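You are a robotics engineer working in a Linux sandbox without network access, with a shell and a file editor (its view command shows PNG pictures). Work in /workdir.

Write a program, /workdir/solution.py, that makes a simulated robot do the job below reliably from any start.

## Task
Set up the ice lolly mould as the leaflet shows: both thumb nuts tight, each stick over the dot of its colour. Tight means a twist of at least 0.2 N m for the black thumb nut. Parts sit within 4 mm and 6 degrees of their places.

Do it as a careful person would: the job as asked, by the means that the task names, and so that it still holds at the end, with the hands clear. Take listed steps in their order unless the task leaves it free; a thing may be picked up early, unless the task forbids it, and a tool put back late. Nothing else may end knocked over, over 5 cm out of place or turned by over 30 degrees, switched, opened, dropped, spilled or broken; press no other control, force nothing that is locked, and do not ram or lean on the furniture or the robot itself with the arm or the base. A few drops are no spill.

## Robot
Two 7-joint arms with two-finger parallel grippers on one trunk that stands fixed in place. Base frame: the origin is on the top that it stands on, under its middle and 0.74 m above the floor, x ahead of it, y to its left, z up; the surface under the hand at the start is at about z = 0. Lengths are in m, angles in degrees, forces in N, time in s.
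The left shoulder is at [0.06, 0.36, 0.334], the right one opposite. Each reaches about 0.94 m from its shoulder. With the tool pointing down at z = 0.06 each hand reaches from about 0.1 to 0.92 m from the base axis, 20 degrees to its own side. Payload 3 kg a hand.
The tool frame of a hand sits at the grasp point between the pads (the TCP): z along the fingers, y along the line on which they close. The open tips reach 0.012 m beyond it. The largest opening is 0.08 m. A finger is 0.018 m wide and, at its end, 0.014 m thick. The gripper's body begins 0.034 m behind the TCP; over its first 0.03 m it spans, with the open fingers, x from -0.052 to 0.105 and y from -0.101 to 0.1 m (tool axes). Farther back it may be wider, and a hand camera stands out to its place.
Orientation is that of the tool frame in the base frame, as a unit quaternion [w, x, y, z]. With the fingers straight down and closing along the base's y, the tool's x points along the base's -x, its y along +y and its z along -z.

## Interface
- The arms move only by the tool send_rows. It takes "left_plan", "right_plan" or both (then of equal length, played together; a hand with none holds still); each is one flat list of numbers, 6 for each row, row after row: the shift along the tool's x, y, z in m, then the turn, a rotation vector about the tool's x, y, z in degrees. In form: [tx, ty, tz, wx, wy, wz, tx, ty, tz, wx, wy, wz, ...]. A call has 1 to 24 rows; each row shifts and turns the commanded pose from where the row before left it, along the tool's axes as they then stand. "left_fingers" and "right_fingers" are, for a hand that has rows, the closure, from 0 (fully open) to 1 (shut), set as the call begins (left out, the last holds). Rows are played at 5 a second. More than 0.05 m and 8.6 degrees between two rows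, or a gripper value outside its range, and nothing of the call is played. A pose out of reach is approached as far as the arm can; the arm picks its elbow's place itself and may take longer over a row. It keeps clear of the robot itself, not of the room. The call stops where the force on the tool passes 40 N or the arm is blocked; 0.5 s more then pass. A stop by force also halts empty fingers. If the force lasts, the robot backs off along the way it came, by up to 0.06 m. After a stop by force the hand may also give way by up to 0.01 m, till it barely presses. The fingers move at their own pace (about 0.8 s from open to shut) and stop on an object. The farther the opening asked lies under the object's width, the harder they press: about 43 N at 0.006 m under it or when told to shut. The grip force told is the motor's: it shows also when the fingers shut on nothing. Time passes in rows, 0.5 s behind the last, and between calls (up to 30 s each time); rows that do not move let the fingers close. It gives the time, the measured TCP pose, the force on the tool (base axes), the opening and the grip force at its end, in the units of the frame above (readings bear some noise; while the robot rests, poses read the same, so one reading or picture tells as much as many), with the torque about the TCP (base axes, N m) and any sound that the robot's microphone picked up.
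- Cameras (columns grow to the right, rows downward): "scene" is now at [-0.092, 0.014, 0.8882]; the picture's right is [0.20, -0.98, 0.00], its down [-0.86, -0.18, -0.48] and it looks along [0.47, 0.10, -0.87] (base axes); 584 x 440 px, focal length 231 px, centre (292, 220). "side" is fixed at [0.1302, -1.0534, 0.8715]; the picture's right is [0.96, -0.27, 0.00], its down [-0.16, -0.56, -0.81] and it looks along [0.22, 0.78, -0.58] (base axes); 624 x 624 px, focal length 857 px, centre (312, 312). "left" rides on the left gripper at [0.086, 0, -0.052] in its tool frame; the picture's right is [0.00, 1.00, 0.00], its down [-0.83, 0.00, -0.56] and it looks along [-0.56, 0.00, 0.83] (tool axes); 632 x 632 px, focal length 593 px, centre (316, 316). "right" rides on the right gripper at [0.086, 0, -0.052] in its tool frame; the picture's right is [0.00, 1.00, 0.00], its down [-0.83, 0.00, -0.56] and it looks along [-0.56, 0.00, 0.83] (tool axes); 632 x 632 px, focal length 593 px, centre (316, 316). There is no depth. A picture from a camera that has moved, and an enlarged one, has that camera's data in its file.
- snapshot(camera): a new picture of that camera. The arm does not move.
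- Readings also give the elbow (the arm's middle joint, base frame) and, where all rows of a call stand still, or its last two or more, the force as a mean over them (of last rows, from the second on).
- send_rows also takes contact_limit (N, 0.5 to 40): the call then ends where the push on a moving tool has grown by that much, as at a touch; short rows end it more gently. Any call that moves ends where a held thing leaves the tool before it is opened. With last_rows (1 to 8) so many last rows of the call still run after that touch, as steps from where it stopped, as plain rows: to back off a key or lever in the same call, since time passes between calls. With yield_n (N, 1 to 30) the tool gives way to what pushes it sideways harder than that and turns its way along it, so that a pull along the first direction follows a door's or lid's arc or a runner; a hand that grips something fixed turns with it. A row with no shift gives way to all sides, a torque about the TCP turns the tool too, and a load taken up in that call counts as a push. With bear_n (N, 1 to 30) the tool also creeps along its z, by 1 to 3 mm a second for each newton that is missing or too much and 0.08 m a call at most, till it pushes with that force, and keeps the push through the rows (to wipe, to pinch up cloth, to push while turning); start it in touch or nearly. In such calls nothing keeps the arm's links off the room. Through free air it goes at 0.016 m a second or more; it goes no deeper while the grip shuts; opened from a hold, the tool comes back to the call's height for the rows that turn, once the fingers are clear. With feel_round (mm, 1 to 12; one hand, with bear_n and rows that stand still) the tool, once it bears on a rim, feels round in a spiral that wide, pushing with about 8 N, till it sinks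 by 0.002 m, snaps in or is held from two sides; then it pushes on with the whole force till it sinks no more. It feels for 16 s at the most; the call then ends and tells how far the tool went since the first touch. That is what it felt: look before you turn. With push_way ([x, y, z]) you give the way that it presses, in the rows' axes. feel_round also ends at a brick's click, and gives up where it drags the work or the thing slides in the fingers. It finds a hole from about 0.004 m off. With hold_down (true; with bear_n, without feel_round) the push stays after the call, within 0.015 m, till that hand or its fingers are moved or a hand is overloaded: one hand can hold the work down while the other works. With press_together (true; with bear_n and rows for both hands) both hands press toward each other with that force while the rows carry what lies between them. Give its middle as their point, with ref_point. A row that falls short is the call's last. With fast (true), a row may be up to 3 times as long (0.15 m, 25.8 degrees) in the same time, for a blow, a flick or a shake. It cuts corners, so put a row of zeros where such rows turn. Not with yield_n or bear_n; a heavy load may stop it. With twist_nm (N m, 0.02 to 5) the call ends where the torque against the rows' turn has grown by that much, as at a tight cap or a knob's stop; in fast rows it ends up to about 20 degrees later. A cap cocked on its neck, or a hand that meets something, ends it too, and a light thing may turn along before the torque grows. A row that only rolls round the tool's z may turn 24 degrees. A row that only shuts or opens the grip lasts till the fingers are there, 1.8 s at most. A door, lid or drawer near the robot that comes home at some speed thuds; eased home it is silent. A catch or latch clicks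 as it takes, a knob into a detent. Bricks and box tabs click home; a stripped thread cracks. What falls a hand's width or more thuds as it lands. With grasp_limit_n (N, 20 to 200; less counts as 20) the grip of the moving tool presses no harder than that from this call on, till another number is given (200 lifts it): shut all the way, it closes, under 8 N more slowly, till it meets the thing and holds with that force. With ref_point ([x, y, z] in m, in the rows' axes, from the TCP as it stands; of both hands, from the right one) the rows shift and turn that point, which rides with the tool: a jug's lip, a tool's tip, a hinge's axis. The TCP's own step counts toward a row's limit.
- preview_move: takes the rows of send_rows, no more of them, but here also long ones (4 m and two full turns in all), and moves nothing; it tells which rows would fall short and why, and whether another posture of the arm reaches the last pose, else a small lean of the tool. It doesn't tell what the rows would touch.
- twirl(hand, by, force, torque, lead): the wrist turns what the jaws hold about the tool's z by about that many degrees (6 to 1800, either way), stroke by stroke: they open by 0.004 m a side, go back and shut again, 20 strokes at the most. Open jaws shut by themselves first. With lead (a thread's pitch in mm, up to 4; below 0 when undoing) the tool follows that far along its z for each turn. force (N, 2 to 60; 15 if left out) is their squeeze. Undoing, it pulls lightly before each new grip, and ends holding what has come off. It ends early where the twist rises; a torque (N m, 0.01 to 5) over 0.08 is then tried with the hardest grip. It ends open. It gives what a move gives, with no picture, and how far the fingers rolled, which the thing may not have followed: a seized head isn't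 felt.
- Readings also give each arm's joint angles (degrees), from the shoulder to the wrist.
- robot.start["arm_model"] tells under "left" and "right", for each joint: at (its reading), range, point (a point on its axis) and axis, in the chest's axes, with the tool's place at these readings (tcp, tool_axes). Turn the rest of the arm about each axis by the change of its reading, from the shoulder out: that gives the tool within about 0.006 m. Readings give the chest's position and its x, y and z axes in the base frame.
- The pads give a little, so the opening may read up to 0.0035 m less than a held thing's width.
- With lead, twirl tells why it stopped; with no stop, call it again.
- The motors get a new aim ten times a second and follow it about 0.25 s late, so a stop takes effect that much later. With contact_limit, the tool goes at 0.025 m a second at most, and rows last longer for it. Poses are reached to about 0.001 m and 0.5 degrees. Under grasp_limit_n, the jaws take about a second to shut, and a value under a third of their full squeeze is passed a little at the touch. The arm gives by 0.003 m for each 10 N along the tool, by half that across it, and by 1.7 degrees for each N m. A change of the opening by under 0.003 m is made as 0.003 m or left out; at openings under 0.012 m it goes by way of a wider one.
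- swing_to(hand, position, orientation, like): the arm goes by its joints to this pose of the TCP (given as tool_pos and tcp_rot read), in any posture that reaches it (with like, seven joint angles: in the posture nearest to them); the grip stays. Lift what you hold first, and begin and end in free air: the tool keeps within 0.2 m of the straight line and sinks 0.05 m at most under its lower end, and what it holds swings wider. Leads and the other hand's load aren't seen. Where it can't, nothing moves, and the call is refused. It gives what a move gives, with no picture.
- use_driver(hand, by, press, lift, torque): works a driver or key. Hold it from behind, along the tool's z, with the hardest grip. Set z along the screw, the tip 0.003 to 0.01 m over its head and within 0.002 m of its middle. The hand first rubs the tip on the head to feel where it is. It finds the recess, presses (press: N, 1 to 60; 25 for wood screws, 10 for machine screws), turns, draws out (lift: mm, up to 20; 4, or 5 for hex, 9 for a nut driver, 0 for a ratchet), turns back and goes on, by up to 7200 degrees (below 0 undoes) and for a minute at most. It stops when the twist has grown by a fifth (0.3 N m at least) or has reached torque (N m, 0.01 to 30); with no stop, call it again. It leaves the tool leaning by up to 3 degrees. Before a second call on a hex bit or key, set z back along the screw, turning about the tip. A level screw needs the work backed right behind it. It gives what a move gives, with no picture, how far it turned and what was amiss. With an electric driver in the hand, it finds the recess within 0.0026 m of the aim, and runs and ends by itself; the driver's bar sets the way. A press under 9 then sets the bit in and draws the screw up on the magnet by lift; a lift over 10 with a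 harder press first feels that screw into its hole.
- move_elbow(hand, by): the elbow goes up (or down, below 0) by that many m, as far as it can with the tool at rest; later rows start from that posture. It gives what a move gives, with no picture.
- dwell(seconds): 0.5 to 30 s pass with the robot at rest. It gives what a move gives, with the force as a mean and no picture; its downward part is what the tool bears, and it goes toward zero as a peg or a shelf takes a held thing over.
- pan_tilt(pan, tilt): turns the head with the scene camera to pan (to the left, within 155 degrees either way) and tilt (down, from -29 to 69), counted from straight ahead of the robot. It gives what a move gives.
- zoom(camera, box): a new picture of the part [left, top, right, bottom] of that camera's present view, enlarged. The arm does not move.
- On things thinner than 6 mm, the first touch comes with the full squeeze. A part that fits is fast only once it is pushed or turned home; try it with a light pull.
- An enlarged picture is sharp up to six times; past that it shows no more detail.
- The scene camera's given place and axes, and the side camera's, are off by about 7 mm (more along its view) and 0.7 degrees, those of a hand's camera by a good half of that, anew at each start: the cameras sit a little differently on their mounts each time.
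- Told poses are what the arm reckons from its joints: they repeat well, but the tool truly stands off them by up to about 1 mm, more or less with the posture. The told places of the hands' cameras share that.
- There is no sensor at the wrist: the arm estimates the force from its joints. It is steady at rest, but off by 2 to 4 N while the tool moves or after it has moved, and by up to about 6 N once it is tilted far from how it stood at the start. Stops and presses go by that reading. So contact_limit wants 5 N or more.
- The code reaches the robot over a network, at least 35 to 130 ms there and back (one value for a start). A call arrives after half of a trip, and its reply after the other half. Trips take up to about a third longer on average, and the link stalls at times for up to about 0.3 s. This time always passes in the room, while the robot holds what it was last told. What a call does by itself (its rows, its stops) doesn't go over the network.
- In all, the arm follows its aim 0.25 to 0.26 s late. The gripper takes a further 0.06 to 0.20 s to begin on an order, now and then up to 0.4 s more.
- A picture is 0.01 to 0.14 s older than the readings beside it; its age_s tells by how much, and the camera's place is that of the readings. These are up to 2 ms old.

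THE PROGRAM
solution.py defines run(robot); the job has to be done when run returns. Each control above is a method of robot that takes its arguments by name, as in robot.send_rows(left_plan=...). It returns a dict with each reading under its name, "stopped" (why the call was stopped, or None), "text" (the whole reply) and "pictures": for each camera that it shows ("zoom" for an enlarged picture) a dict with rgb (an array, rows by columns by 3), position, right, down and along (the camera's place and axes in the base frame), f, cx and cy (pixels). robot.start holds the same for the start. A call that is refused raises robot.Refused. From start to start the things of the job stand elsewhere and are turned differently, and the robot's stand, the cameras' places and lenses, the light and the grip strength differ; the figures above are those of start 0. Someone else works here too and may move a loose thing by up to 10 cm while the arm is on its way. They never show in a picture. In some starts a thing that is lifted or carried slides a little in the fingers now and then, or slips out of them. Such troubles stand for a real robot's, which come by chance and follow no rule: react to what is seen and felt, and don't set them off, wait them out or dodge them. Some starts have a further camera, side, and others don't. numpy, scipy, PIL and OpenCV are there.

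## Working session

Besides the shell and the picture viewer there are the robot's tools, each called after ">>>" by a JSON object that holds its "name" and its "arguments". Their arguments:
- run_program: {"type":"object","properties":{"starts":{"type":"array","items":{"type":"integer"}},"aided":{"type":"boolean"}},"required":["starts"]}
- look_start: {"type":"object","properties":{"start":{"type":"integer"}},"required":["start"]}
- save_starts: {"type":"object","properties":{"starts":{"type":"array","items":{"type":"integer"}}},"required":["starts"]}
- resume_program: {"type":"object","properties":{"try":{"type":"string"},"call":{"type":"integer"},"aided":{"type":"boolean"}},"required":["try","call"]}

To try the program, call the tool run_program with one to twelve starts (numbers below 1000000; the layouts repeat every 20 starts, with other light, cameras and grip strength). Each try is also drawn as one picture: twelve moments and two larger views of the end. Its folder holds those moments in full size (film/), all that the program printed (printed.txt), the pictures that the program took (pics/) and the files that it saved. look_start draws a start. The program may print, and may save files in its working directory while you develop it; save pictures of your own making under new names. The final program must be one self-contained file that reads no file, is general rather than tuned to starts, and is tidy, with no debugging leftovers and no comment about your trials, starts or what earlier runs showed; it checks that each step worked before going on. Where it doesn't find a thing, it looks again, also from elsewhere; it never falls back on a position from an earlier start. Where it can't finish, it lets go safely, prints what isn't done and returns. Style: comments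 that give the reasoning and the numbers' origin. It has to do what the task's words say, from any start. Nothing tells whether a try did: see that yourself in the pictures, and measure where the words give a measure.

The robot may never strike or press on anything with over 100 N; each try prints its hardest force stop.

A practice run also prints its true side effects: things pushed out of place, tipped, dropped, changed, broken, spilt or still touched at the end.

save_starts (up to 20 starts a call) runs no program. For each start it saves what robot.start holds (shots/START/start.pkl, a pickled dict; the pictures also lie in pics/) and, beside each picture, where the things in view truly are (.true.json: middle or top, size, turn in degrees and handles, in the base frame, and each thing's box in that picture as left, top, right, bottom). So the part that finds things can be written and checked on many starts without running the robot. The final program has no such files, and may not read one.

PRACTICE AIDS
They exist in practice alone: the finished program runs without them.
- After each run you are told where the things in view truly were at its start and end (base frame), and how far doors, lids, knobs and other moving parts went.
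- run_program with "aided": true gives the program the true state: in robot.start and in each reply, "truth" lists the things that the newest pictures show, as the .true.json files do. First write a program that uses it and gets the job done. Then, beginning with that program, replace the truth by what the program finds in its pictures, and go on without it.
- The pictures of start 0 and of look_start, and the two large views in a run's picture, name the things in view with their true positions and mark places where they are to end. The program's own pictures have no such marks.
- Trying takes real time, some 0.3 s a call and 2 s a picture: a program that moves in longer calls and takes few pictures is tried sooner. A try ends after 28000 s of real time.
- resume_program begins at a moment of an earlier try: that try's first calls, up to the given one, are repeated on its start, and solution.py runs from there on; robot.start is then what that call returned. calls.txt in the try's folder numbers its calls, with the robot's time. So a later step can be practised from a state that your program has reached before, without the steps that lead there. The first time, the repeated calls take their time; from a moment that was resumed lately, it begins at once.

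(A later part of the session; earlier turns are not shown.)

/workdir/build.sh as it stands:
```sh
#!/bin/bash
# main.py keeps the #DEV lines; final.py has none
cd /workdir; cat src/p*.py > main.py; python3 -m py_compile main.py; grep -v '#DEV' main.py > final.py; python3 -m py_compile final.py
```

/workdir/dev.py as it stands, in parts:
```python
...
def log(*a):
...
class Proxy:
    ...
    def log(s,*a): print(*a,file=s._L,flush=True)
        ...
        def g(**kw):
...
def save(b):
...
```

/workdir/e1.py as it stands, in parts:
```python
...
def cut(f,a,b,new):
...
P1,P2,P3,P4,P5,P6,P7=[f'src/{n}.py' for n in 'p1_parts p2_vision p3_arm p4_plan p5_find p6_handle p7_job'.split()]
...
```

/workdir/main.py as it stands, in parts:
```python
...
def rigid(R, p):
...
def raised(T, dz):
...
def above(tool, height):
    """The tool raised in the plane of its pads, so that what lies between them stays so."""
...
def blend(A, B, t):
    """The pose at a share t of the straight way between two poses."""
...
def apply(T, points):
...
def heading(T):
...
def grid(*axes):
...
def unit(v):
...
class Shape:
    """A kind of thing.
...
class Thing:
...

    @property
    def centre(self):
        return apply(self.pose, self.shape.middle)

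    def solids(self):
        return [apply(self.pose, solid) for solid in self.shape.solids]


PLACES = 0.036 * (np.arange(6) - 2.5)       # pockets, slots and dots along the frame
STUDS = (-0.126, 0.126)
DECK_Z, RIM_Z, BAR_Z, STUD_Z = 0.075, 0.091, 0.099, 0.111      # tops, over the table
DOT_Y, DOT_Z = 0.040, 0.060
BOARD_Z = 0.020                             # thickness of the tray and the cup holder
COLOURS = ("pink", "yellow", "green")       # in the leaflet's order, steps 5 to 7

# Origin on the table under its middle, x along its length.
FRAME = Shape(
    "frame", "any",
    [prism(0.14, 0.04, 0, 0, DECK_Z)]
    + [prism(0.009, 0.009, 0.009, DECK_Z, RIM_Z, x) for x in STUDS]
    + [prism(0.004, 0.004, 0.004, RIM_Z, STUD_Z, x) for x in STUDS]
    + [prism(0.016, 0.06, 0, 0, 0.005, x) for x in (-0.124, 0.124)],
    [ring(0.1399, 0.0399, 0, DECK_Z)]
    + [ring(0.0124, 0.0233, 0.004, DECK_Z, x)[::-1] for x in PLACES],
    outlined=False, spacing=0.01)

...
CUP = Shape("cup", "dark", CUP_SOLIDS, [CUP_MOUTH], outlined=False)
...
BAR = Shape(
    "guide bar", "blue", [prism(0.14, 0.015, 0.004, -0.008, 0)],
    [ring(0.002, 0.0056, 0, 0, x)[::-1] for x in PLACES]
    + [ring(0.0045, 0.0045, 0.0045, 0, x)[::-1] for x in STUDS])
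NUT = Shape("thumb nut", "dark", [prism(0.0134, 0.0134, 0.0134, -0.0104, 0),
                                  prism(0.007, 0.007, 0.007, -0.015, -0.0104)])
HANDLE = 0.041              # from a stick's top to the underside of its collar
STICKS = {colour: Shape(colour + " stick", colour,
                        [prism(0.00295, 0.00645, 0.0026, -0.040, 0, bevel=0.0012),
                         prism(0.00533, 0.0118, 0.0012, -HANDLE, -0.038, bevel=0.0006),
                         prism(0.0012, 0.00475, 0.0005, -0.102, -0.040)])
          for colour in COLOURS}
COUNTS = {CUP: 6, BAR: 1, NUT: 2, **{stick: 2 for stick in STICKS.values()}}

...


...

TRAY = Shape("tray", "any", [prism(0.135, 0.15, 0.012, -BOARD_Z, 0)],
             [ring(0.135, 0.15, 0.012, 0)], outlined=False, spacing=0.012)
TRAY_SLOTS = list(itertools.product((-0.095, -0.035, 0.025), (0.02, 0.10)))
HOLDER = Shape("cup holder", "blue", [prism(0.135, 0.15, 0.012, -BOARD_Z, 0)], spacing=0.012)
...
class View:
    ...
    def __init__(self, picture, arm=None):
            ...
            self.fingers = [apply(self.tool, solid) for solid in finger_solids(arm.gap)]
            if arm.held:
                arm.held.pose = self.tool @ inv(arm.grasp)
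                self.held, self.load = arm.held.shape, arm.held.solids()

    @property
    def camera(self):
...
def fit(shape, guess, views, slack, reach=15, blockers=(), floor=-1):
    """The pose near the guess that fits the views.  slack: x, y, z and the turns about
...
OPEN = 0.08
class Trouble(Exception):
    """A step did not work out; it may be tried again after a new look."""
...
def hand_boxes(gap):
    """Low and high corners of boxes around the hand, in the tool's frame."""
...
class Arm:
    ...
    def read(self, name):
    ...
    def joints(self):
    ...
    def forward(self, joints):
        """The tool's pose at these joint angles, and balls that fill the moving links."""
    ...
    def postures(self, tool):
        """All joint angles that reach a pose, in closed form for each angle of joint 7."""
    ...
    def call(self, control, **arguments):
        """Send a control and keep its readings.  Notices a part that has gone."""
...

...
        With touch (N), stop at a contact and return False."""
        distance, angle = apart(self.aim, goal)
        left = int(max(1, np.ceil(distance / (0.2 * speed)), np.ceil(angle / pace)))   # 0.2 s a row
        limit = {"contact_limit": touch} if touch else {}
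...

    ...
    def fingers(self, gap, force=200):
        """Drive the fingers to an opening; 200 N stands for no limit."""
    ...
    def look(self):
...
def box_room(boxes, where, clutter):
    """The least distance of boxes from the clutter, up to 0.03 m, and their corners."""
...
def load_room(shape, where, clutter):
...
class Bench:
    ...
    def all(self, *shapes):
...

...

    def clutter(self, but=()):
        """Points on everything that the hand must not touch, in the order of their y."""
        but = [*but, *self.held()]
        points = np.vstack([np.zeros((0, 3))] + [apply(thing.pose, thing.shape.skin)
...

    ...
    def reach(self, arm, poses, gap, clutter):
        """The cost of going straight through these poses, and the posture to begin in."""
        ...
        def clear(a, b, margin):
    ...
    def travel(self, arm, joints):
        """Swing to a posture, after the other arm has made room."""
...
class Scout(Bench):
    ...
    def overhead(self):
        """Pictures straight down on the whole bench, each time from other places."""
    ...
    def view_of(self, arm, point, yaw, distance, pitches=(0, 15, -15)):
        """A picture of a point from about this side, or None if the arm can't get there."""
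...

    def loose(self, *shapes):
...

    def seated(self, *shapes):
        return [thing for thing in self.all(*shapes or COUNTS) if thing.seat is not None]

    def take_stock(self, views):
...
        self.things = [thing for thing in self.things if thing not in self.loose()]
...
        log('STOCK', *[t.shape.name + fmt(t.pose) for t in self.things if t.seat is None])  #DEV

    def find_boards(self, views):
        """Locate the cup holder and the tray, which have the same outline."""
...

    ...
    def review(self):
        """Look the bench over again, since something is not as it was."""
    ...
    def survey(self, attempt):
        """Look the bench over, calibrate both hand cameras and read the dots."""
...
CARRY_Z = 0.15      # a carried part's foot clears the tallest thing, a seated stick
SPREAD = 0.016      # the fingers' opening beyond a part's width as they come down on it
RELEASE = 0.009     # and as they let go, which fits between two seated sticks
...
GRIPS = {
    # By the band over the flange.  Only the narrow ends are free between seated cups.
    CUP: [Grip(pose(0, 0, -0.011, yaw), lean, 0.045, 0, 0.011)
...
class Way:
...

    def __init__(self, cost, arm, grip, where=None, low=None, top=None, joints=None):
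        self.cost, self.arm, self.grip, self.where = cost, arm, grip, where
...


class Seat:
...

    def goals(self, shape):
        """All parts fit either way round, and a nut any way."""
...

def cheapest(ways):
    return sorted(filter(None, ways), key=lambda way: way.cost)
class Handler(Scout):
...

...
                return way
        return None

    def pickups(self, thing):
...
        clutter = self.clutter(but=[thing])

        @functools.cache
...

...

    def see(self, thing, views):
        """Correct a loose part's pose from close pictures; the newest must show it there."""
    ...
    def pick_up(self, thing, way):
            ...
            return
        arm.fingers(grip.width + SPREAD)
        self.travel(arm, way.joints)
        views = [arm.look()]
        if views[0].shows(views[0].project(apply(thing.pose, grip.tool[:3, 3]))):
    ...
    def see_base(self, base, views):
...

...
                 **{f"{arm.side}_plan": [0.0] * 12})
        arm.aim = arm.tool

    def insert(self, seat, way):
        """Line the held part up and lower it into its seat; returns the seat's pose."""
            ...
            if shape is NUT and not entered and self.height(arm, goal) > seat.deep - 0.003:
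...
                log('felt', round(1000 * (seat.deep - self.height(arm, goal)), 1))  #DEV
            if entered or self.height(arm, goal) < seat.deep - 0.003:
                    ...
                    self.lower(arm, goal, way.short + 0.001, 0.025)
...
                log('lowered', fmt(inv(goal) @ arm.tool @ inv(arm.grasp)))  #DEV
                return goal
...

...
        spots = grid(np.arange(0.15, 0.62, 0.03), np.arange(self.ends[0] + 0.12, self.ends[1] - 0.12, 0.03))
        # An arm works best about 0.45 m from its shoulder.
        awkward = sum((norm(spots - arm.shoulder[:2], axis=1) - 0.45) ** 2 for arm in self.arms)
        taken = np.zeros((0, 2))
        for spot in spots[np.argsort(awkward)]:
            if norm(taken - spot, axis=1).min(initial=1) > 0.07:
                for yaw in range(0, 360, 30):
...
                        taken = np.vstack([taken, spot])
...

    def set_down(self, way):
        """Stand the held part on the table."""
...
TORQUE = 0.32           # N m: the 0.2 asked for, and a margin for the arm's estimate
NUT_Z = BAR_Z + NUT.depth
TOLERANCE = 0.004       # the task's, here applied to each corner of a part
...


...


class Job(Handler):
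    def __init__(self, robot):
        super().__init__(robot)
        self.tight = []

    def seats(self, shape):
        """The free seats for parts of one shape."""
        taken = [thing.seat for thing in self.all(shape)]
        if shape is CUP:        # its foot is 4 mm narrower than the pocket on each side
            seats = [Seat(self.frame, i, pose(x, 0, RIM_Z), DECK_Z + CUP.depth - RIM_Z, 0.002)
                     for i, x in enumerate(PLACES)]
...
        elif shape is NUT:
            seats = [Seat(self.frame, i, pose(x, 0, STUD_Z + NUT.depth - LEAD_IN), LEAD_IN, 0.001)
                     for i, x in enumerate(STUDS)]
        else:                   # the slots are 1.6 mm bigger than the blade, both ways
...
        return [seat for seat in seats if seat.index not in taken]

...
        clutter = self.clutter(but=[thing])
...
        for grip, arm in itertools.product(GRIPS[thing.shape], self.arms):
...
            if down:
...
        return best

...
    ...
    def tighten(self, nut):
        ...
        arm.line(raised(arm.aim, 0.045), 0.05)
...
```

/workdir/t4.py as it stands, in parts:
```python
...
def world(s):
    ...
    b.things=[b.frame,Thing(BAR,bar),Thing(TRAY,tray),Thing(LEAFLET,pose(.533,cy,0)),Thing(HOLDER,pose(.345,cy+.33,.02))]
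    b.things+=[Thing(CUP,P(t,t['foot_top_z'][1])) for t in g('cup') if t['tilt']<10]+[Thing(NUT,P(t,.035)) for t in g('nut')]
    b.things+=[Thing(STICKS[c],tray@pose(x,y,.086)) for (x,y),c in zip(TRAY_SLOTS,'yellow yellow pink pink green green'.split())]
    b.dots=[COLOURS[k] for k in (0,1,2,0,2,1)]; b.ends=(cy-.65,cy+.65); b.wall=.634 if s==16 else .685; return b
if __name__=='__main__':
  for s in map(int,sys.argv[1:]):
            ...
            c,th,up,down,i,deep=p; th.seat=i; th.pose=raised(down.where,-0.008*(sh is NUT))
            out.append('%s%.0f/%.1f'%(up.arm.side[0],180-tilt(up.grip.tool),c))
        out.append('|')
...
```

```bash
cd /workdir && export OMP_NUM_THREADS=1
cat > e2.py <<'E'
from e1 import *
sub(P1,'''
TRAY = Shape(''','''

def resting(shape, **turns):
    """The pose of a part that is turned like this and set on the table, over the origin."""
    T = pose(**turns) @ pose(*-shape.middle)
    return raised(T, -apply(T, shape.corners)[:, 2].min())


# How each part can come to rest, the handiest way first.  Flange and collar prop
# a lying cup and stick up by a few degrees.
RESTS = {CUP: [resting(CUP), resting(CUP, pitch=84.4), resting(CUP, roll=83.5), resting(CUP, pitch=180)],
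         BAR: [resting(BAR), resting(BAR, roll=90)],
         NUT: [resting(NUT), resting(NUT, pitch=90), resting(NUT, pitch=180)],
         **{stick: [resting(stick, pitch=93.4)] for stick in STICKS.values()}}

TRAY = Shape(''')
sub(P6,'''                arm.call("send_rows", bear_n=8, feel_round=3, push_way=(-arm.tool[2, :3]).tolist(),
                         **{f"{arm.side}_plan": [0.0] * 12})
                arm.aim = arm.tool
''','''                self.feel_in(arm, 3)
''')
sub(P6,'''                log('lowered',''','''                if shape is BAR and self.height(arm, goal) > 0.003:     # it has caught on the studs
                    self.feel_in(arm, 2)
                log('lowered',''')
sub(P6,'''    def insert(''','''    def feel_in(self, arm, width):
        """Bear down and feel round for the hole, within so many millimetres."""
        arm.call("send_rows", bear_n=8, feel_round=width, push_way=(-arm.tool[2, :3]).tolist(),
                 **{f"{arm.side}_plan": [0.0] * 12})
        arm.aim = arm.tool

    def insert(''')
cut(P6,'    def goals(','def cheapest','''    @property
    def pose(self):
        return self.base.pose @ self.local

    def goals(self, shape):
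        """All parts fit either way round, and a nut any way."""
        return [self.pose @ pose(yaw=yaw) for yaw in range(0, 360, 30 if shape is NUT else 180)]


def stance(shape, grip, rest):
    """A rest, spun about the part's own axis so that this grip can set it down; or None."""
    if shape is NUT and rest is RESTS[NUT][1]:
        # So near the table, a hand can lean by 75 degrees in all.  That is enough to
        # take an upturned nut past its balance, and it drops on to its rim.
        rest = resting(NUT, pitch=105)
    for spin in (0, 180):
        where = rest @ pose(yaw=spin - heading(grip.at) * (shape is NUT))
        tool = where @ grip.tool
        lowest = box_room(hand_boxes(OPEN), tool, np.zeros((0, 3)))[1][:, 2].min()
        if abs(tool[2, 1]) < 0.05 and tool[2, 2] < -0.3 and lowest > 0.0004:
            return where
    return None


''')
cut(P6,'    def pickups(','    def see(','''    def way_in(self, arm, grip, thing, seat, clutter):
        """The cheapest way to a seat, or None.  A stick that is held askew is let go
        part way in, before the hand meets its neighbours; the slot guides it down."""
        for short in (0, 0.02, 0.035, 0.045) if thing.shape in STICKS.values() else (0,):
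            for way in cheapest(self.way(arm, grip, thing, raised(goal, short), RELEASE, clutter,
                                         seat.deep - short + 0.01) for goal in seat.goals(thing.shape)):
                way.short, way.cost = short, way.cost + 100 * short
                return way
        return None

    def pickups(self, thing):
        """A function that gives the way of an arm and a grip to a part."""
        clutter = self.clutter(but=[thing])

        @functools.cache
        def pickup(arm, grip):
            if thing not in self.held():
                return self.way(arm, grip, thing, thing.pose, SPREAD, clutter)
            return Way(0, arm, grip) if arm.held and arm.grip is grip else None

        return pickup

''')
sub(P6,'grip, where, low, top, joints):','grip, where=None, low=None, top=None, joints=None):')
sub(P6,'''        arm.fingers(grip.width + SPREAD)
        self.travel(arm, way.joints)
        views''','''        if arm.held:
            return
        arm.fingers(grip.width + SPREAD)
        self.travel(arm, way.joints)
        views''')
sub(P4,'''    def clutter(''','''    def held(self):
        return [arm.held for arm in self.arms if arm.held]

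    def clutter(''')
sub(P4,'*(arm.held for arm in self.arms)]','*self.held()]')
sub(P5,'*(arm.held for arm in self.arms)]','*self.held()]')
cut(P5,'    def loose(','    def find_boards(','''    def loose(self, *shapes):
        return [thing for thing in self.all(*shapes or COUNTS) if thing.seat is None and thing not in self.held()]

    def seated(self, *shapes):
        return [thing for thing in self.all(*shapes or COUNTS) if thing.seat is not None]

    def take_stock(self, views):
        """Replace what is known of the loose parts by those that stand in these pictures."""
        self.things = [thing for thing in self.things if thing not in self.loose()]
        self.things += [Thing(shape, where) for shape, count in COUNTS.items() if len(self.all(shape)) < count
                        for where in self.spot(shape, views)[:count - len(self.all(shape))]]
        log('STOCK', *[t.shape.name + fmt(t.pose) for t in self.things if t.seat is None])  #DEV

''')
cut(P6,'    def spare_places(','    def set_down(','''    def spare_places(self, shape, rest, clutter):
        """Shifts and turns that bring a rest to bare table with room all round, the handiest first."""
        spots = grid(np.arange(0.15, 0.62, 0.03), np.arange(self.ends[0] + 0.12, self.ends[1] - 0.12, 0.03))
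        # An arm works best about 0.45 m from its shoulder.
        awkward = sum((norm(spots - arm.shoulder[:2], axis=1) - 0.45) ** 2 for arm in self.arms)
        taken = np.zeros((0, 2))
        for spot in spots[np.argsort(awkward)]:
            if norm(taken - spot, axis=1).min(initial=1) > 0.07:
                for yaw in range(0, 360, 30):
                    if load_room(shape, pose(*spot, 0, yaw) @ rest, clutter) > 0.015:
                        taken = np.vstack([taken, spot])
                        yield pose(*spot, 0, yaw)

''')
cut(P7,'class Job(',None,'''NO_PLAN = (np.inf, None, None)      # a plan: its cost, the way to the part and the way on


def better(*plans):
    return min(plans, key=lambda plan: plan[0])


class Job(Handler):
    def __init__(self, robot):
        super().__init__(robot)
        self.tight = []

    def seats(self, shape):
        """The free seats for parts of one shape."""
        taken = [thing.seat for thing in self.all(shape)]
        if shape is CUP:        # its foot is 4 mm narrower than the pocket on each side
            seats = [Seat(self.frame, i, pose(x, 0, RIM_Z), DECK_Z + CUP.depth - RIM_Z, 0.002)
                     for i, x in enumerate(PLACES)]
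        elif shape is BAR:      # its holes are 1 mm wider than the studs
            seats = [Seat(self.frame, 0, pose(z=BAR_Z), STUD_Z - RIM_Z, 0.0008)]
        elif shape is NUT:
            seats = [Seat(self.frame, i, pose(x, 0, STUD_Z + NUT.depth - LEAD_IN), LEAD_IN, 0.001)
                     for i, x in enumerate(STUDS)]
        else:                   # the slots are 1.6 mm bigger than the blade, both ways
            seats = [Seat(bar, i, pose(x, 0, HANDLE), shape.depth - HANDLE, 0.0007)
                     for bar in self.seated(BAR) for i, x in enumerate(PLACES) if self.dots[i] == shape.key]
        return [seat for seat in seats if seat.index not in taken]

    def transfer(self, thing, pickup, seat):
        """The best plan that takes a part to a seat with one grip."""
        clutter = self.clutter(but=[thing])
        best = NO_PLAN
        for grip, arm in itertools.product(GRIPS[thing.shape], self.arms):
            up = 2 * grip.cost < best[0] - 0.5 and pickup(arm, grip)
            down = up and up.cost + grip.cost < best[0] - 0.5 and self.way_in(arm, grip, thing, seat, clutter)
            if down:
                best = better(best, (up.cost + down.cost, up, down))
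        return best

    def detour(self, thing, pickup, seat):
        """The best plan that takes a part to a spare place from which it can be taken on."""
        shape, clutter = thing.shape, self.clutter(but=[thing])
        holds = list(itertools.product(self.arms, GRIPS[shape]))
        ups = cheapest(pickup(*hold) for hold in holds)
        holds = [(arm, grip) for arm, grip in holds if shape is not NUT or heading(grip.at) == 0]
        onward = cheapest(self.way_in(*hold, thing, seat, clutter) for hold in holds)
        if onward and shape is CUP:     # one that lies is stood up first
            onward += cheapest(Way(10 + grip.cost, arm, grip) for arm, grip in holds
                               if stance(shape, grip, RESTS[shape][0]) is not None)

        def best_at(place, options, spread):
            pairs = [(way, self.way(way.arm, way.grip, thing, place @ where, spread, clutter))
                     for way, where in options]
            return better(NO_PLAN, *((a.cost + b.cost, a, b) for a, b in pairs if b))

        for rest in RESTS[shape]:
            firsts, seconds = ([(way, where) for way in ways
                                if (where := stance(shape, way.grip, rest)) is not None][:4]
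                               for ways in (ups, onward))
            best = NO_PLAN
            for count, place in enumerate(self.spare_places(shape, rest, clutter) if firsts and seconds else []):
                cost, up, down = best_at(place, firsts, RELEASE)
                if cost < best[0]:
                    best = better(best, (cost + best_at(place, seconds, SPREAD)[0], up, down))
                if count > 48 and best[1]:
                    break
            if best[1]:
                return best
        return NO_PLAN

    def advance(self, shape):
        """Seat one part of a shape, or else bring one to a better place."""
        save(self)  #DEV
        things, seats = self.held() or self.loose(shape), self.seats(shape)
        if not things:
            raise Trouble(f"no loose {shape.name} was found")
        pickups = [self.pickups(thing) for thing in things]
        plans = [[self.transfer(thing, pickup, seat) for seat in seats] for thing, pickup in zip(things, pickups)]
        # Pair all parts and seats, so that an easy move doesn't use up a part that a hard seat needs.
        costs = np.array([[min(plan[0], 30) for plan in row] for row in plans])
        for i, j in sorted(zip(*linear_sum_assignment(costs)), key=lambda pair: costs[pair]):
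            _, up, down = plans[i][j]
            if up:
                log('PLAN', shape.name, up.arm.side, round(up.cost, 1), round(down.cost, 1), up.grip.lean, down.short, seats[j].index, fmt(up.grip.at), fmt(things[i].pose))  #DEV
                self.pick_up(things[i], up)
                return self.put_in(seats[j], down)
            _, up, down = self.detour(things[i], pickups[i], seats[j])
            if up:
                log('DETOUR', shape.name, up.arm.side, round(up.cost, 1), round(down.cost, 1), up.grip.lean, fmt(up.grip.at), fmt(things[i].pose), fmt(down.where))  #DEV
                self.pick_up(things[i], up)
                return self.set_down(down)
        raise Trouble(f"no hand gets at the {shape.name}")

    def put_in(self, seat, way):
        """Take the held part to its seat, and see that it has gone home."""
        arm, thing = way.arm, way.arm.held
        self.travel(arm, way.joints)
        self.insert(seat, way)
        self.let_go(way)
        for _ in range(3):
            view = arm.look()
            thing.pose = seat.pose
            if thing.shape is not BAR:
                thing.pose = self.see_base(seat.base, [view]) @ seat.local
            found, off = self.sits(thing, [view], seat.deep)
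            if norm(off, axis=1).max() < TOLERANCE:
                thing.pose, thing.seat = seat.pose, seat.index
                return
            if thing.shape is NUT or off[:, 2].max() < 0.003:
                break
            thing.pose = found
            arm = self.ease_home(thing)
        raise Trouble(f"the {thing.shape.name} does not sit in its place")

    def sits(self, thing, views, rise=0.0):
        """A part's pose as seen at its place or up to rise over it, and how far off its corners are."""
        shape = thing.shape
        slack = (0.001, 0.001, 0.005, 1, 2, 1) if shape is BAR else (0.002, 0.002, 0.003, 2, 2, 2)
        score = 0
        for z in np.arange(0, rise + 0.001, 0.008):
            option = fit(shape, raised(thing.pose, z), views, slack, 20,
                         floor=BAR_Z if shape in STICKS.values() else 0)
            if option[1] > score + 0.1:
                found, score = option
        if score < 0.4:
            log('sits', shape.name, round(score, 2))  #DEV
            raise Trouble(f"the {shape.name} is not to be seen in its place")
        off = apply(found, shape.solids[0]) - apply(thing.pose, shape.solids[0])
        log('sits', shape.name, fmt(inv(thing.pose) @ found), round(1000 * norm(off, axis=1).max(), 1), round(score, 2))  #DEV
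        return found, off

    def ease_home(self, thing):
        """Take a part that hangs in its seat by its high end and feel it down; returns the arm."""
        clutter = self.clutter(but=[thing])
        ways = cheapest(self.way(arm, grip, thing, thing.pose, RELEASE, clutter)
                        for arm in self.arms for grip in GRIPS[thing.shape] if abs(grip.lean) <= 30)
        if not ways:
            raise Trouble(f"no hand gets at the {thing.shape.name}")
        way = min(ways, key=lambda way: way.cost - 1000 * (thing.pose @ way.grip.at)[2, 3])
        arm, goal = way.arm, thing.pose @ way.grip.tool
        log('EASE', arm.side, fmt(way.grip.at))  #DEV
        arm.fingers(way.grip.width + RELEASE)
        self.travel(arm, way.joints)
        arm.line(way.low)
        if not arm.line(goal, 0.02, touch=8):
            raise Trouble(f"the fingers met something on the way to the {thing.shape.name}")
        arm.fingers(0)
        arm.held, arm.grip, arm.grasp = thing, way.grip, way.grip.tool
        self.feel_in(arm, 2)
        self.let_go(way)
        return arm

    def tighten(self, nut):
        """Run a nut down its stud, with the hand plumb over it, until the twist has risen."""
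        save(self)  #DEV
        clutter, plan = self.clutter(but=[nut]), NO_PLAN
        for way in cheapest(self.way(arm, grip, nut, nut.pose, SPREAD, clutter)
                            for arm in self.arms for grip in GRIPS[NUT] if not grip.lean):
            # Strokes are as long as the wrist and the room for the hand's camera allow.
            poses = [nut.pose @ way.grip.tool @ pose(yaw=roll) for roll in range(0, 151, 15)]
            for stroke in (150, 105, 60, 30):
                if way.cost + 500 / stroke < plan[0]:
                    cost = self.reach(way.arm, poses[:1 + stroke // 15], 0.04, clutter)[0]
                    plan = better(plan, (way.cost + 500 / stroke + cost, way, stroke))
        _, way, stroke = plan
        if not way:
            raise Trouble("no hand gets over the thumb nut")
        arm, gap = way.arm, way.grip.width + SPREAD
        log('TIGHTEN', arm.side, round(plan[0], 1), stroke, way.joints.round())  #DEV
        arm.fingers(gap)
        self.travel(arm, way.joints)
        self.see_base(self.frame, [arm.look()])
        start = raised(nut.pose @ way.grip.tool, 0.001)
        lowest = start[2, 3] + NUT_Z - nut.pose[2, 3]
        arm.line(raised(start, 0.02))
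        if not arm.line(start, 0.02, touch=8):
            raise Trouble("the fingers met something on the way to the thumb nut")
        # From the lead-in to the bar it is 8 mm, or 6.4 turns; allow for ten.
        for _ in range(3600 // stroke):
            stopped = arm.call("twirl", hand=arm.side, by=stroke, torque=TORQUE, lead=LEAD)["stopped"]
            arm.aim = arm.tool
            if arm.gap < way.grip.width + 0.004:    # where it has no room, it ends with the jaws shut
                arm.fingers(gap)
            sunk = max(arm.aim[2, 3], lowest) - start[2, 3]
            start, nut.pose = raised(start, sunk), raised(nut.pose, sunk)
            if stopped:
                break
            arm.line(start, pace=20)
        arm.line(raised(arm.aim, 0.045), 0.05)
        if "rose to the torque" not in (stopped or ""):
            arm.barred += [way.low @ pose(yaw=roll) for roll in range(-30, 31, 15)]
            raise Trouble(f"the thumb nut did not get tight: {stopped}")
        view = arm.look()
        nut.pose[2, 3] = NUT_Z
        self.see_base(self.frame, [view])
        self.confirm(nut, [view])
        self.tight.append(nut)

    def confirm(self, thing, views):
        """Check by eye that a seated part is in its place; if not, it counts as loose again."""
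        index, thing.seat = thing.seat, None
        if norm(self.sits(thing, views)[1], axis=1).max() > TOLERANCE:
            raise Trouble(f"the {thing.shape.name} does not sit in its place")
        thing.seat = index

    def last_look(self):
        """Check the whole mould from both sides.  The bar keeps the cups in."""
        middle = apply(self.frame.pose, (0, 0, BAR_Z))
        arm = min(self.arms, key=lambda arm: abs(norm(middle - arm.shoulder) - 0.5))
        views = [self.view_of(arm, middle, heading(self.frame.pose) + side, 0.31) for side in (90, -90)]
        views = [view for view in views if view] or self.overhead()
        self.see_base(self.frame, views)
        for thing in self.seated(BAR, NUT, *STICKS.values()):
            self.confirm(thing, views)

    def undone(self):
        """What is left to do, in the leaflet's order, each with the step that does it."""
        left = []
        for shape, count in COUNTS.items():
            if shape is NUT:
                left += [("a thumb nut is not tight", self.tighten, nut)
                         for nut in self.seated(NUT) if nut not in self.tight]
            left += [(f"a {shape.name} is not in its place", self.advance, shape)] * (count - len(self.seated(shape)))
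        return left

    def lift(self, arm):
        """Bring a hand up from among the things, in short steps that the arm can make."""
        if not arm.held and arm.read("finger_force") > 5:
            arm.fingers(arm.gap + RELEASE)
        clutter = self.clutter()
        for _ in range(5):
            if arm.aim[2, 3] > CARRY_Z + (arm.held.shape.depth if arm.held else 0):
                return
            up = above(arm.aim, 0.035)
            steps = [up, arm.aim @ pose(z=-0.035), pose(*0.025 * unit(up[:2, 3] - arm.shoulder[:2])) @ up]
            steps.sort(key=lambda step: self.reach(arm, [step], arm.gap, clutter)[1] is None)
            arm.line(next(filter(arm.can_go, steps), arm.aim), 0.05)

    def work(self):
        """Do step after step.  After a trouble, look again and go on from what is seen."""
        surveys, troubles, fewest, fresh = 0, 0, np.inf, False
        # Without a trouble there are 17 steps; a detour adds one.
        for _ in range(80):
            try:
                if not fresh:
                    self.robot.tag = 'review' if self.ends else 'survey'  #DEV
                    for arm in self.arms:
                        self.lift(arm)
                    if self.ends:
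                        self.review()
                    else:
                        surveys += 1
                        self.survey(surveys - 1)
                fresh = False
                if not self.undone():
                    self.robot.tag = 'last'  #DEV
                    return self.last_look()
                _, step, what = self.undone()[0]
                self.robot.tag = getattr(what, 'name', 'twirl').split()[-1]  #DEV
                step(what)
                fresh = True
                if len(self.undone()) < fewest:
                    troubles, fewest = 0, len(self.undone())
            except Trouble as trouble:
                print(f"Trouble: {trouble}.")
                log('TROUBLE', trouble)  #DEV
                troubles += 1
                if troubles > 7:        # in a row, with nothing gained
                    return None

    def leave(self):
        """Put down what is still held, and take the hands away."""
        for arm in sorted(self.arms, key=lambda arm: not arm.held):
            with contextlib.suppress(Trouble):
                self.lift(arm)
                if arm.held:
                    clutter = self.clutter()
                    rest = rigid((arm.aim @ inv(arm.grasp))[:3, :3], 0)
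                    rest = raised(rest, -apply(rest, arm.held.shape.corners)[:, 2].min())
                    ways = (self.way(arm, arm.grip, arm.held, place @ rest, RELEASE, clutter)
                            for place in self.spare_places(arm.held.shape, rest, clutter))
                    for way in itertools.islice(filter(None, ways), 1):
                        self.set_down(way)
            with contextlib.suppress(Trouble):
                if not arm.held:
                    self.travel(arm, arm.rest)


def run(robot):
    job = Job(robot)
    try:
        job.work()
    finally:
        job.leave()
    left = [text for text, _, _ in job.undone()]
    print("Not done: " + "; ".join(left) + "." if left else "The mould is set up, and both nuts are tight.")
''')
sub(P7,'NUT_Z = BAR_Z + NUT.depth\n\n\n','NUT_Z = BAR_Z + NUT.depth\nTOLERANCE = 0.004       # the task\'s, here applied to each corner of a part\n')
sub(P3,'def line(self, goal, speed=0.15, touch=None):','def line(self, goal, speed=0.15, touch=None, pace=7):')
sub(P3,'''"""Go straight to a pose.  With touch (N), stop at a contact and return False."""''','''"""Go straight to a pose, turning by pace a row at the most.
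        With touch (N), stop at a contact and return False."""''')
sub(P3,'angle / 7','angle / pace')
E
python3 e2.py && ./build.sh && cat > t4k.py <<'E'
# kinematics-only run of the whole job
from t4 import *
import main
out=[]
def swing(a,q):
    a.aim=a.forward(q)[0]; a.q=q; a.n+=1
def line(a,goal,speed=0,touch=None,pace=0):
    for t in np.linspace(0,1,6)[1:]:
        Q=a.postures(blend(a.aim,goal,t)); Q=Q[((Q>a.low+2)&(Q<a.high-2)).all(1)]
        if not len(Q): raise Trouble('short')
        a.q=Q[np.abs(Q-a.q).max(1).argmin()]
    a.aim=goal; return True
Arm.swing=swing; Arm.line=line; Arm.fingers=lambda a,g,f=0:setattr(a,'g',g)
def pick_up(b,th,w):
    a=w.arm; a.g=w.grip.width+SPREAD; b.travel(a,w.joints); a.held,a.grasp,a.grip,a.g=th,w.grip.tool,w.grip,w.grip.width
    out.append('%s%.0f/%.1f'%(a.side[0],w.grip.lean,w.cost))
def put_in(b,seat,w): th=w.arm.held; b.travel(w.arm,w.joints); th.pose=seat.pose; th.seat=seat.index; w.arm.held=None; out[-1]+='+%.1f'%w.cost+'s'*(w.short>0)
def set_down(b,w,*x): th=w.arm.held; b.travel(w.arm,w.joints); th.pose=w.where; w.arm.held=None; out[-1]+='>%.1f'%w.cost
Job.pick_up=pick_up; Job.put_in=put_in; Job.set_down=set_down; Job.confirm=lambda *a:None; Job.see_base=lambda b,base,v:base.pose
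Arm.look=lambda a:None; Arm.call=lambda a,c,**k:{'stopped':'rose to the torque'}
main.log=lambda *a: out.append('T%s%.1f/%d'%(a[1][0],a[2],a[3])) if a[0]=='TIGHTEN' else None
P=(Arm.tool,Arm.joints,Arm.gap)
def kworld(s):
    Arm.tool,Arm.joints,Arm.gap=P
    b=world(s); out.clear()
    Arm.tool=property(lambda a:a.aim); Arm.joints=property(lambda a:a.q); Arm.gap=property(lambda a:a.g)
    for a in b.arms: a.n=0; a.g=.08; swing(a,a.rest)
    return b
if __name__=='__main__':
  for s in map(int,sys.argv[1:]):
    b=kworld(s); t=time.time(); bad=0; last=None
    while b.undone() and bad<2:
        _,step,what=b.undone()[0]
        if isinstance(what,Shape) and what is not last: out.append('|'); last=what
        try: step(what)
        except Trouble as e:
            out.append(f'[{e}]'); bad+=1
            for a in b.arms: a.held=None
    print(s,*out,'%d swings %.0fs'%(sum(a.n for a in b.arms),time.time()-t),flush=True)
E
python3 - <<'E'
from off import sub
sub('t4.py',"[Thing(NUT,P(t,.035)) for t in g('nut')]","[Thing(NUT,tray@pose(x,-.085,.015)) for x in (-.08,0)]")
sub('t4.py',"    b.dots=","    if s==17: b.things.append(Thing(CUP,pose(.171,.469,0,-179)@RESTS[CUP][1]))\n    b.dots=")
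E
(python3 t4k.py 3 16 18 > a.txt 2>&1 & python3 t4k.py 5 15 17 > b.txt 2>&1; wait); cat a.txt b.txt
```

```text
3 | l0/0.0+0.0 r0/0.0+0.0 r0/0.0+0.4 r0/1.0+0.0 l0/1.0+0.0 l-20/1.5+1.8 | l0/1.3+0.6 | l0/0.5+0.2 Tr3.3/150 l0/0.0+3.0 Tr16.6/60 | l0/0.0+0.0 l0/0.0+2.5 | l0/0.0+0.0 l0/0.0+0.1 | l0/0.2+0.0 l0/0.5+0.1 53 swings 16s
16 | l0/0.1+0.0 r0/0.1+0.2 l0/0.6+0.0 l0/0.6+0.0 l0/0.1+0.2 l-20/4.4+1.4 | r0/1.1+1.7 | r20/4.1+1.3 Tl6.0/150 r50/7.6+3.3 Tr3.4/150 | r0/0.8+0.2 r20/1.9+1.3 | r0/1.2+0.8 r20/2.7+1.3 | r0/0.0+1.5 r10/1.4+1.4 60 swings 27s
18 | l0/0.2+0.0 l0/0.0+0.0 l0/0.3+0.3 l0/0.1+1.3 l20/1.3+1.7 r-25/4.7>2.2 l30/2.0+3.0 | r30/6.3+4.3 | l-10/2.7+0.7 Tl3.4/150 l0/0.3+4.2 Tl25.4/30 | l-10/2.5+0.7 l0/1.4+3.1 | l0/0.3+0.0 l0/0.8+2.1 | r25/1.8+2.2 r30/2.2+2.9 59 swings 37s
5 | r0/0.1+0.0 r0/0.6+0.0 r-10/1.5+0.9 l-20/2.1+1.8 l25/1.7+2.5 l40/7.1+6.5 | r0/2.8+1.0 | l10/0.7+1.0 Tr3.4/150 r0/1.0+1.4 Tr12.5/105 | r0/0.0+0.0 r0/0.2+0.0 | r0/0.0+0.0 r0/0.0+1.0 | r0/0.1+0.0 r-10/1.1+1.0 53 swings 34s
15 | l0/0.1+0.0 l0/0.2+0.0 r0/0.3+0.0 r0/0.0+0.6 l0/1.5+0.0 l-20/4.0+1.4 | r0/1.1+1.4 | l25/2.8+1.7 Tl3.6/150 r20/4.1+1.3 Tl3.3/150 | r0/0.1+0.0 r-10/1.1+1.6 | r0/0.1+0.6 r20/1.3+2.0 | r0/0.1+1.6 r10/0.9+2.5 59 swings 24s
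17 | l0/0.0+0.3 l0/0.1+1.5 l-10/0.7+2.1 l25/1.7+2.2 l30/3.0+3.0 [no hand gets at the cup] [no hand gets at the cup] 12 swings 13s
```

```bash
cd /workdir && export OMP_NUM_THREADS=1 && cat > t1.py <<'E'
from off import *
b=Job(FakeRobot('runs/017_start17')); V=views(b,'runs/017_start17','fallen'); R=views(b,'runs/017_start17','review')
show([draw(v,[]) for v in V+R[:2]]+[v.raw for v in R if not v.arm][:1],3)
E
python3 t1.py; cat > sol_dev.py <<'E'
import sys,traceback,os
os.environ['OMP_NUM_THREADS']='1'
sys.path.insert(0,'/workdir')
import main,dev
def run(robot):
    robot=dev.Proxy(robot)
    try: main.run(robot)
    except Exception: dev.log('CRASH',traceback.format_exc()); print(traceback.format_exc()[-400:])
E
cp sol_dev.py solution.py; sed -i 's/|NOT CONF|/|CRASH|EASE|/' tr
```

```text
(no output)
```

View /workdir/v/a.png

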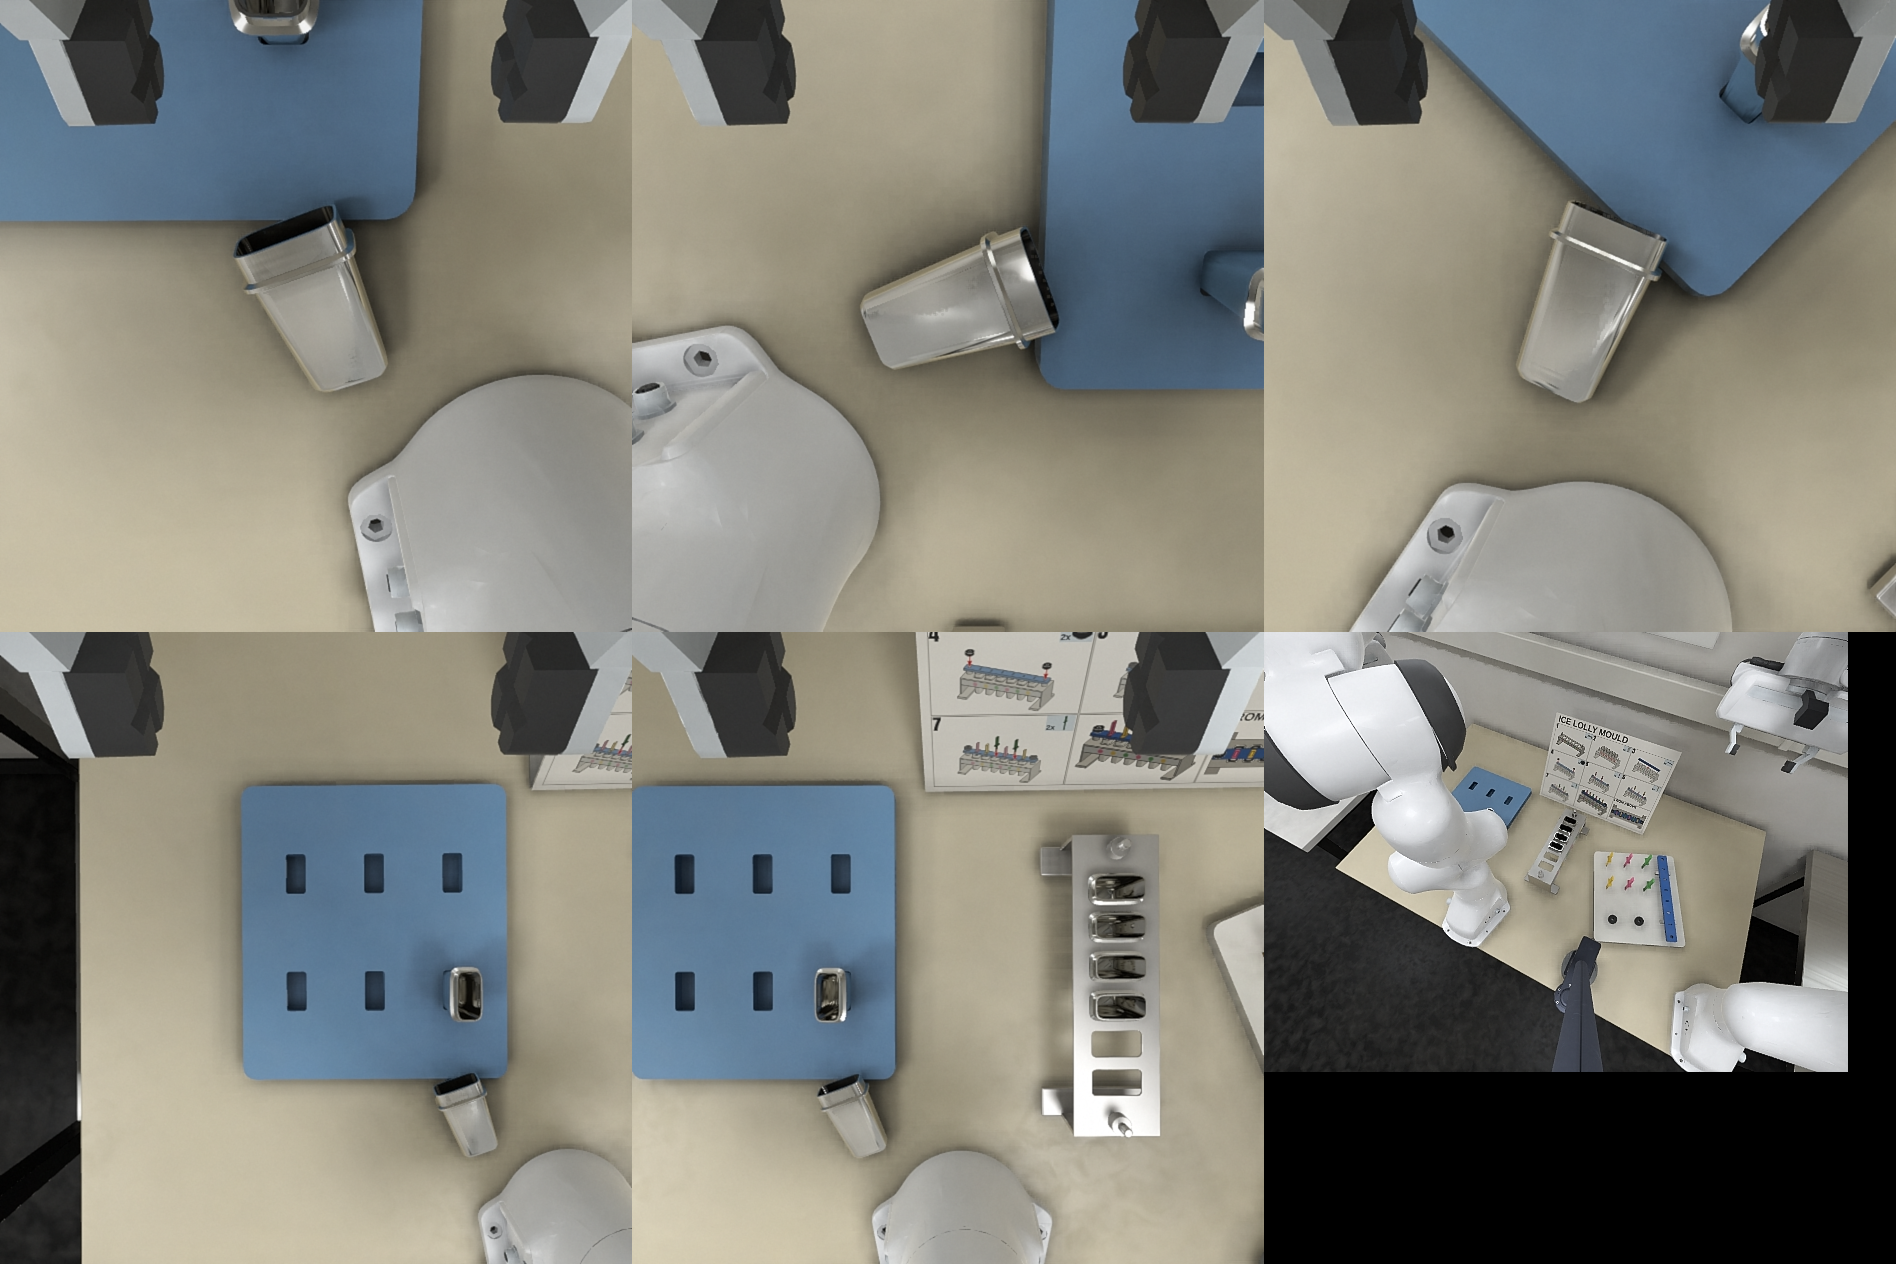

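>>> {"name": "run_program", "arguments": {"starts": [16,18], "aided": true}}

```text
start 16: the program ran to its end; ended at 736 s after 423 calls; force stops 0; side effects: none; picture: runs/018_start16/film.png
truly, at the start (base frame, m): lolly mould frame middle [0.365, -0.234, 0.056], turned -87.0 degrees; lolly mould cup middle [0.328, 0.297, 0.041], turned 128.0 degrees; lolly stick middle [0.286, -0.542, 0.055], turned -100.0 degrees; lolly mould cup middle [0.108, -0.102, 0.041], turned -159.0 degrees; lolly stick middle [0.375, -0.497, 0.055], turned -100.0 degrees; lolly mould cup middle [0.236, -0.124, 0.041], turned -8.0 degrees; lolly stick middle [0.275, -0.601, 0.055], turned -100.0 degrees; lolly mould cup middle [0.355, 0.16, 0.045], turned -90.0 degrees; lolly stick middle [0.365, -0.556, 0.055], turned -100.0 degrees; lolly mould cup middle [0.207, -0.193, 0.041], turned -82.0 degrees; lolly stick middle [0.354, -0.615, 0.055], turned -100.0 degrees; lolly mould cup middle [0.173, -0.116, 0.041], turned -10.0 degrees; lolly stick middle [0.297, -0.483, 0.055], turned -100.0 degrees; stick guide bar middle [0.244, -0.659, 0.034], turned -10.0 degrees; black thumb nut middle [0.191, -0.477, 0.028], turned -100.0 degrees; black thumb nut middle [0.177, -0.555, 0.028], turned -100.0 degrees
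truly, at the end (base frame, m): lolly mould frame middle [0.365, -0.234, 0.056], turned -87.0 degrees; lolly mould cup middle [0.413, 0.321, 0.012], turned -174.0 degrees; lolly stick middle [0.286, -0.542, 0.055], turned -100.0 degrees; lolly mould cup middle [0.37, -0.324, 0.05], turned -87.0 degrees; lolly stick middle [0.375, -0.497, 0.055], turned -100.0 degrees; lolly mould cup middle [0.362, -0.18, 0.05], turned 93.0 degrees; lolly stick middle [0.275, -0.601, 0.055], turned -100.0 degrees; lolly mould cup middle [0.36, -0.143, 0.05], turned -87.0 degrees; lolly stick middle [0.365, -0.556, 0.055], turned -100.0 degrees; lolly mould cup middle [0.366, -0.252, 0.05], turned 93.0 degrees; lolly stick middle [0.354, -0.615, 0.055], turned -100.0 degrees; lolly mould cup middle [0.364, -0.216, 0.05], turned 93.0 degrees; lolly stick middle [0.297, -0.483, 0.055], turned -100.0 degrees; stick guide bar middle [0.244, -0.659, 0.034], turned -10.0 degrees; black thumb nut middle [0.191, -0.477, 0.028], turned -100.0 degrees; black thumb nut middle [0.177, -0.555, 0.028], turned -100.0 degrees
Trouble: the cup slipped out of the fingers.
Trouble: the cup slipped out of the fingers.
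Trouble: no loose cup was found.
Trouble: no loose cup was found.
Trouble: no loose cup was found.
Trouble: no loose cup was found.
Trouble: no loose cup was found.
Trouble: no loose cup was found.
Trouble: no loose cup was found.
Trouble: no loose cup was found.
Not done: a cup is not in its place; a guide bar is not in its place; a thumb nut is not in its place; a thumb nut is not in its place; a pink stick is not in its place; a pink stick is not in its place; a yellow stick is not in its place; a yellow stick is not in its place; a green stick is not in its place; a green stick is not in its place.

start 18: the program ran to its end; ended at 707 s after 392 calls; force stops 0; side effects: none; picture: runs/018_start18/film.png
truly, at the start (base frame, m): lolly mould frame middle [0.16, -0.134, 0.056], turned 3.0 degrees; lolly mould cup middle [0.411, -0.007, 0.041], turned -44.0 degrees; lolly stick middle [0.355, -0.364, 0.055], turned -89.0 degrees; lolly mould cup middle [0.204, 0.024, 0.041], turned 3.0 degrees; lolly stick middle [0.434, -0.302, 0.055], turned -89.0 degrees; lolly mould cup middle [0.113, 0.238, 0.041], turned 6.0 degrees; lolly stick middle [0.356, -0.424, 0.055], turned -89.0 degrees; lolly mould cup middle [0.426, 0.407, 0.041], turned -178.0 degrees; lolly stick middle [0.435, -0.362, 0.055], turned -89.0 degrees; lolly mould cup middle [0.328, -0.029, 0.041], turned -77.0 degrees; lolly stick middle [0.436, -0.422, 0.055], turned -89.0 degrees; lolly mould cup middle [0.43, -0.146, 0.041], turned 112.0 degrees; lolly stick middle [0.354, -0.304, 0.055], turned -89.0 degrees; stick guide bar middle [0.337, -0.487, 0.034], turned 1.0 degrees; black thumb nut middle [0.249, -0.319, 0.028], turned -89.0 degrees; black thumb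 nut middle [0.25, -0.399, 0.028], turned -89.0 degrees
truly, at the end (base frame, m): lolly mould frame middle [0.16, -0.134, 0.056], turned 3.0 degrees; lolly mould cup middle [0.142, -0.135, 0.05], turned -176.0 degrees; lolly stick middle [0.355, -0.364, 0.055], turned -89.0 degrees; lolly mould cup middle [0.213, -0.131, 0.05], turned 3.0 degrees; lolly stick middle [0.434, -0.302, 0.055], turned -89.0 degrees; lolly mould cup middle [0.147, 0.246, 0.012], turned 9.0 degrees; lolly stick middle [0.356, -0.424, 0.055], turned -89.0 degrees; lolly mould cup middle [0.178, -0.134, 0.05], turned -177.0 degrees; lolly stick middle [0.435, -0.362, 0.055], turned -89.0 degrees; lolly mould cup middle [0.105, -0.137, 0.05], turned 3.0 degrees; lolly stick middle [0.436, -0.422, 0.055], turned -89.0 degrees; lolly mould cup middle [0.249, -0.129, 0.05], turned -177.0 degrees; lolly stick middle [0.354, -0.304, 0.055], turned -89.0 degrees; stick guide bar middle [0.337, -0.487, 0.034], turned 1.0 degrees; black thumb nut middle [0.249, -0.319, 0.028], turned -89.0 degrees; black thumb nut middle [0.25, -0.399, 0.028], turned -89.0 degrees
Trouble: the cup slipped out of the fingers.
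Trouble: the cup slipped out of the fingers.
Trouble: no loose cup was found.
Trouble: no loose cup was found.
Trouble: no loose cup was found.
Trouble: no loose cup was found.
Trouble: no loose cup was found.
Trouble: no loose cup was found.
Trouble: no loose cup was found.
Not done: a cup is not in its place; a guide bar is not in its place; a thumb nut is not in its place; a thumb nut is not in its place; a pink stick is not in its place; a pink stick is not in its place; a yellow stick is not in its place; a yellow stick is not in its place; a green stick is not in its place; a green stick is not in its place.
```

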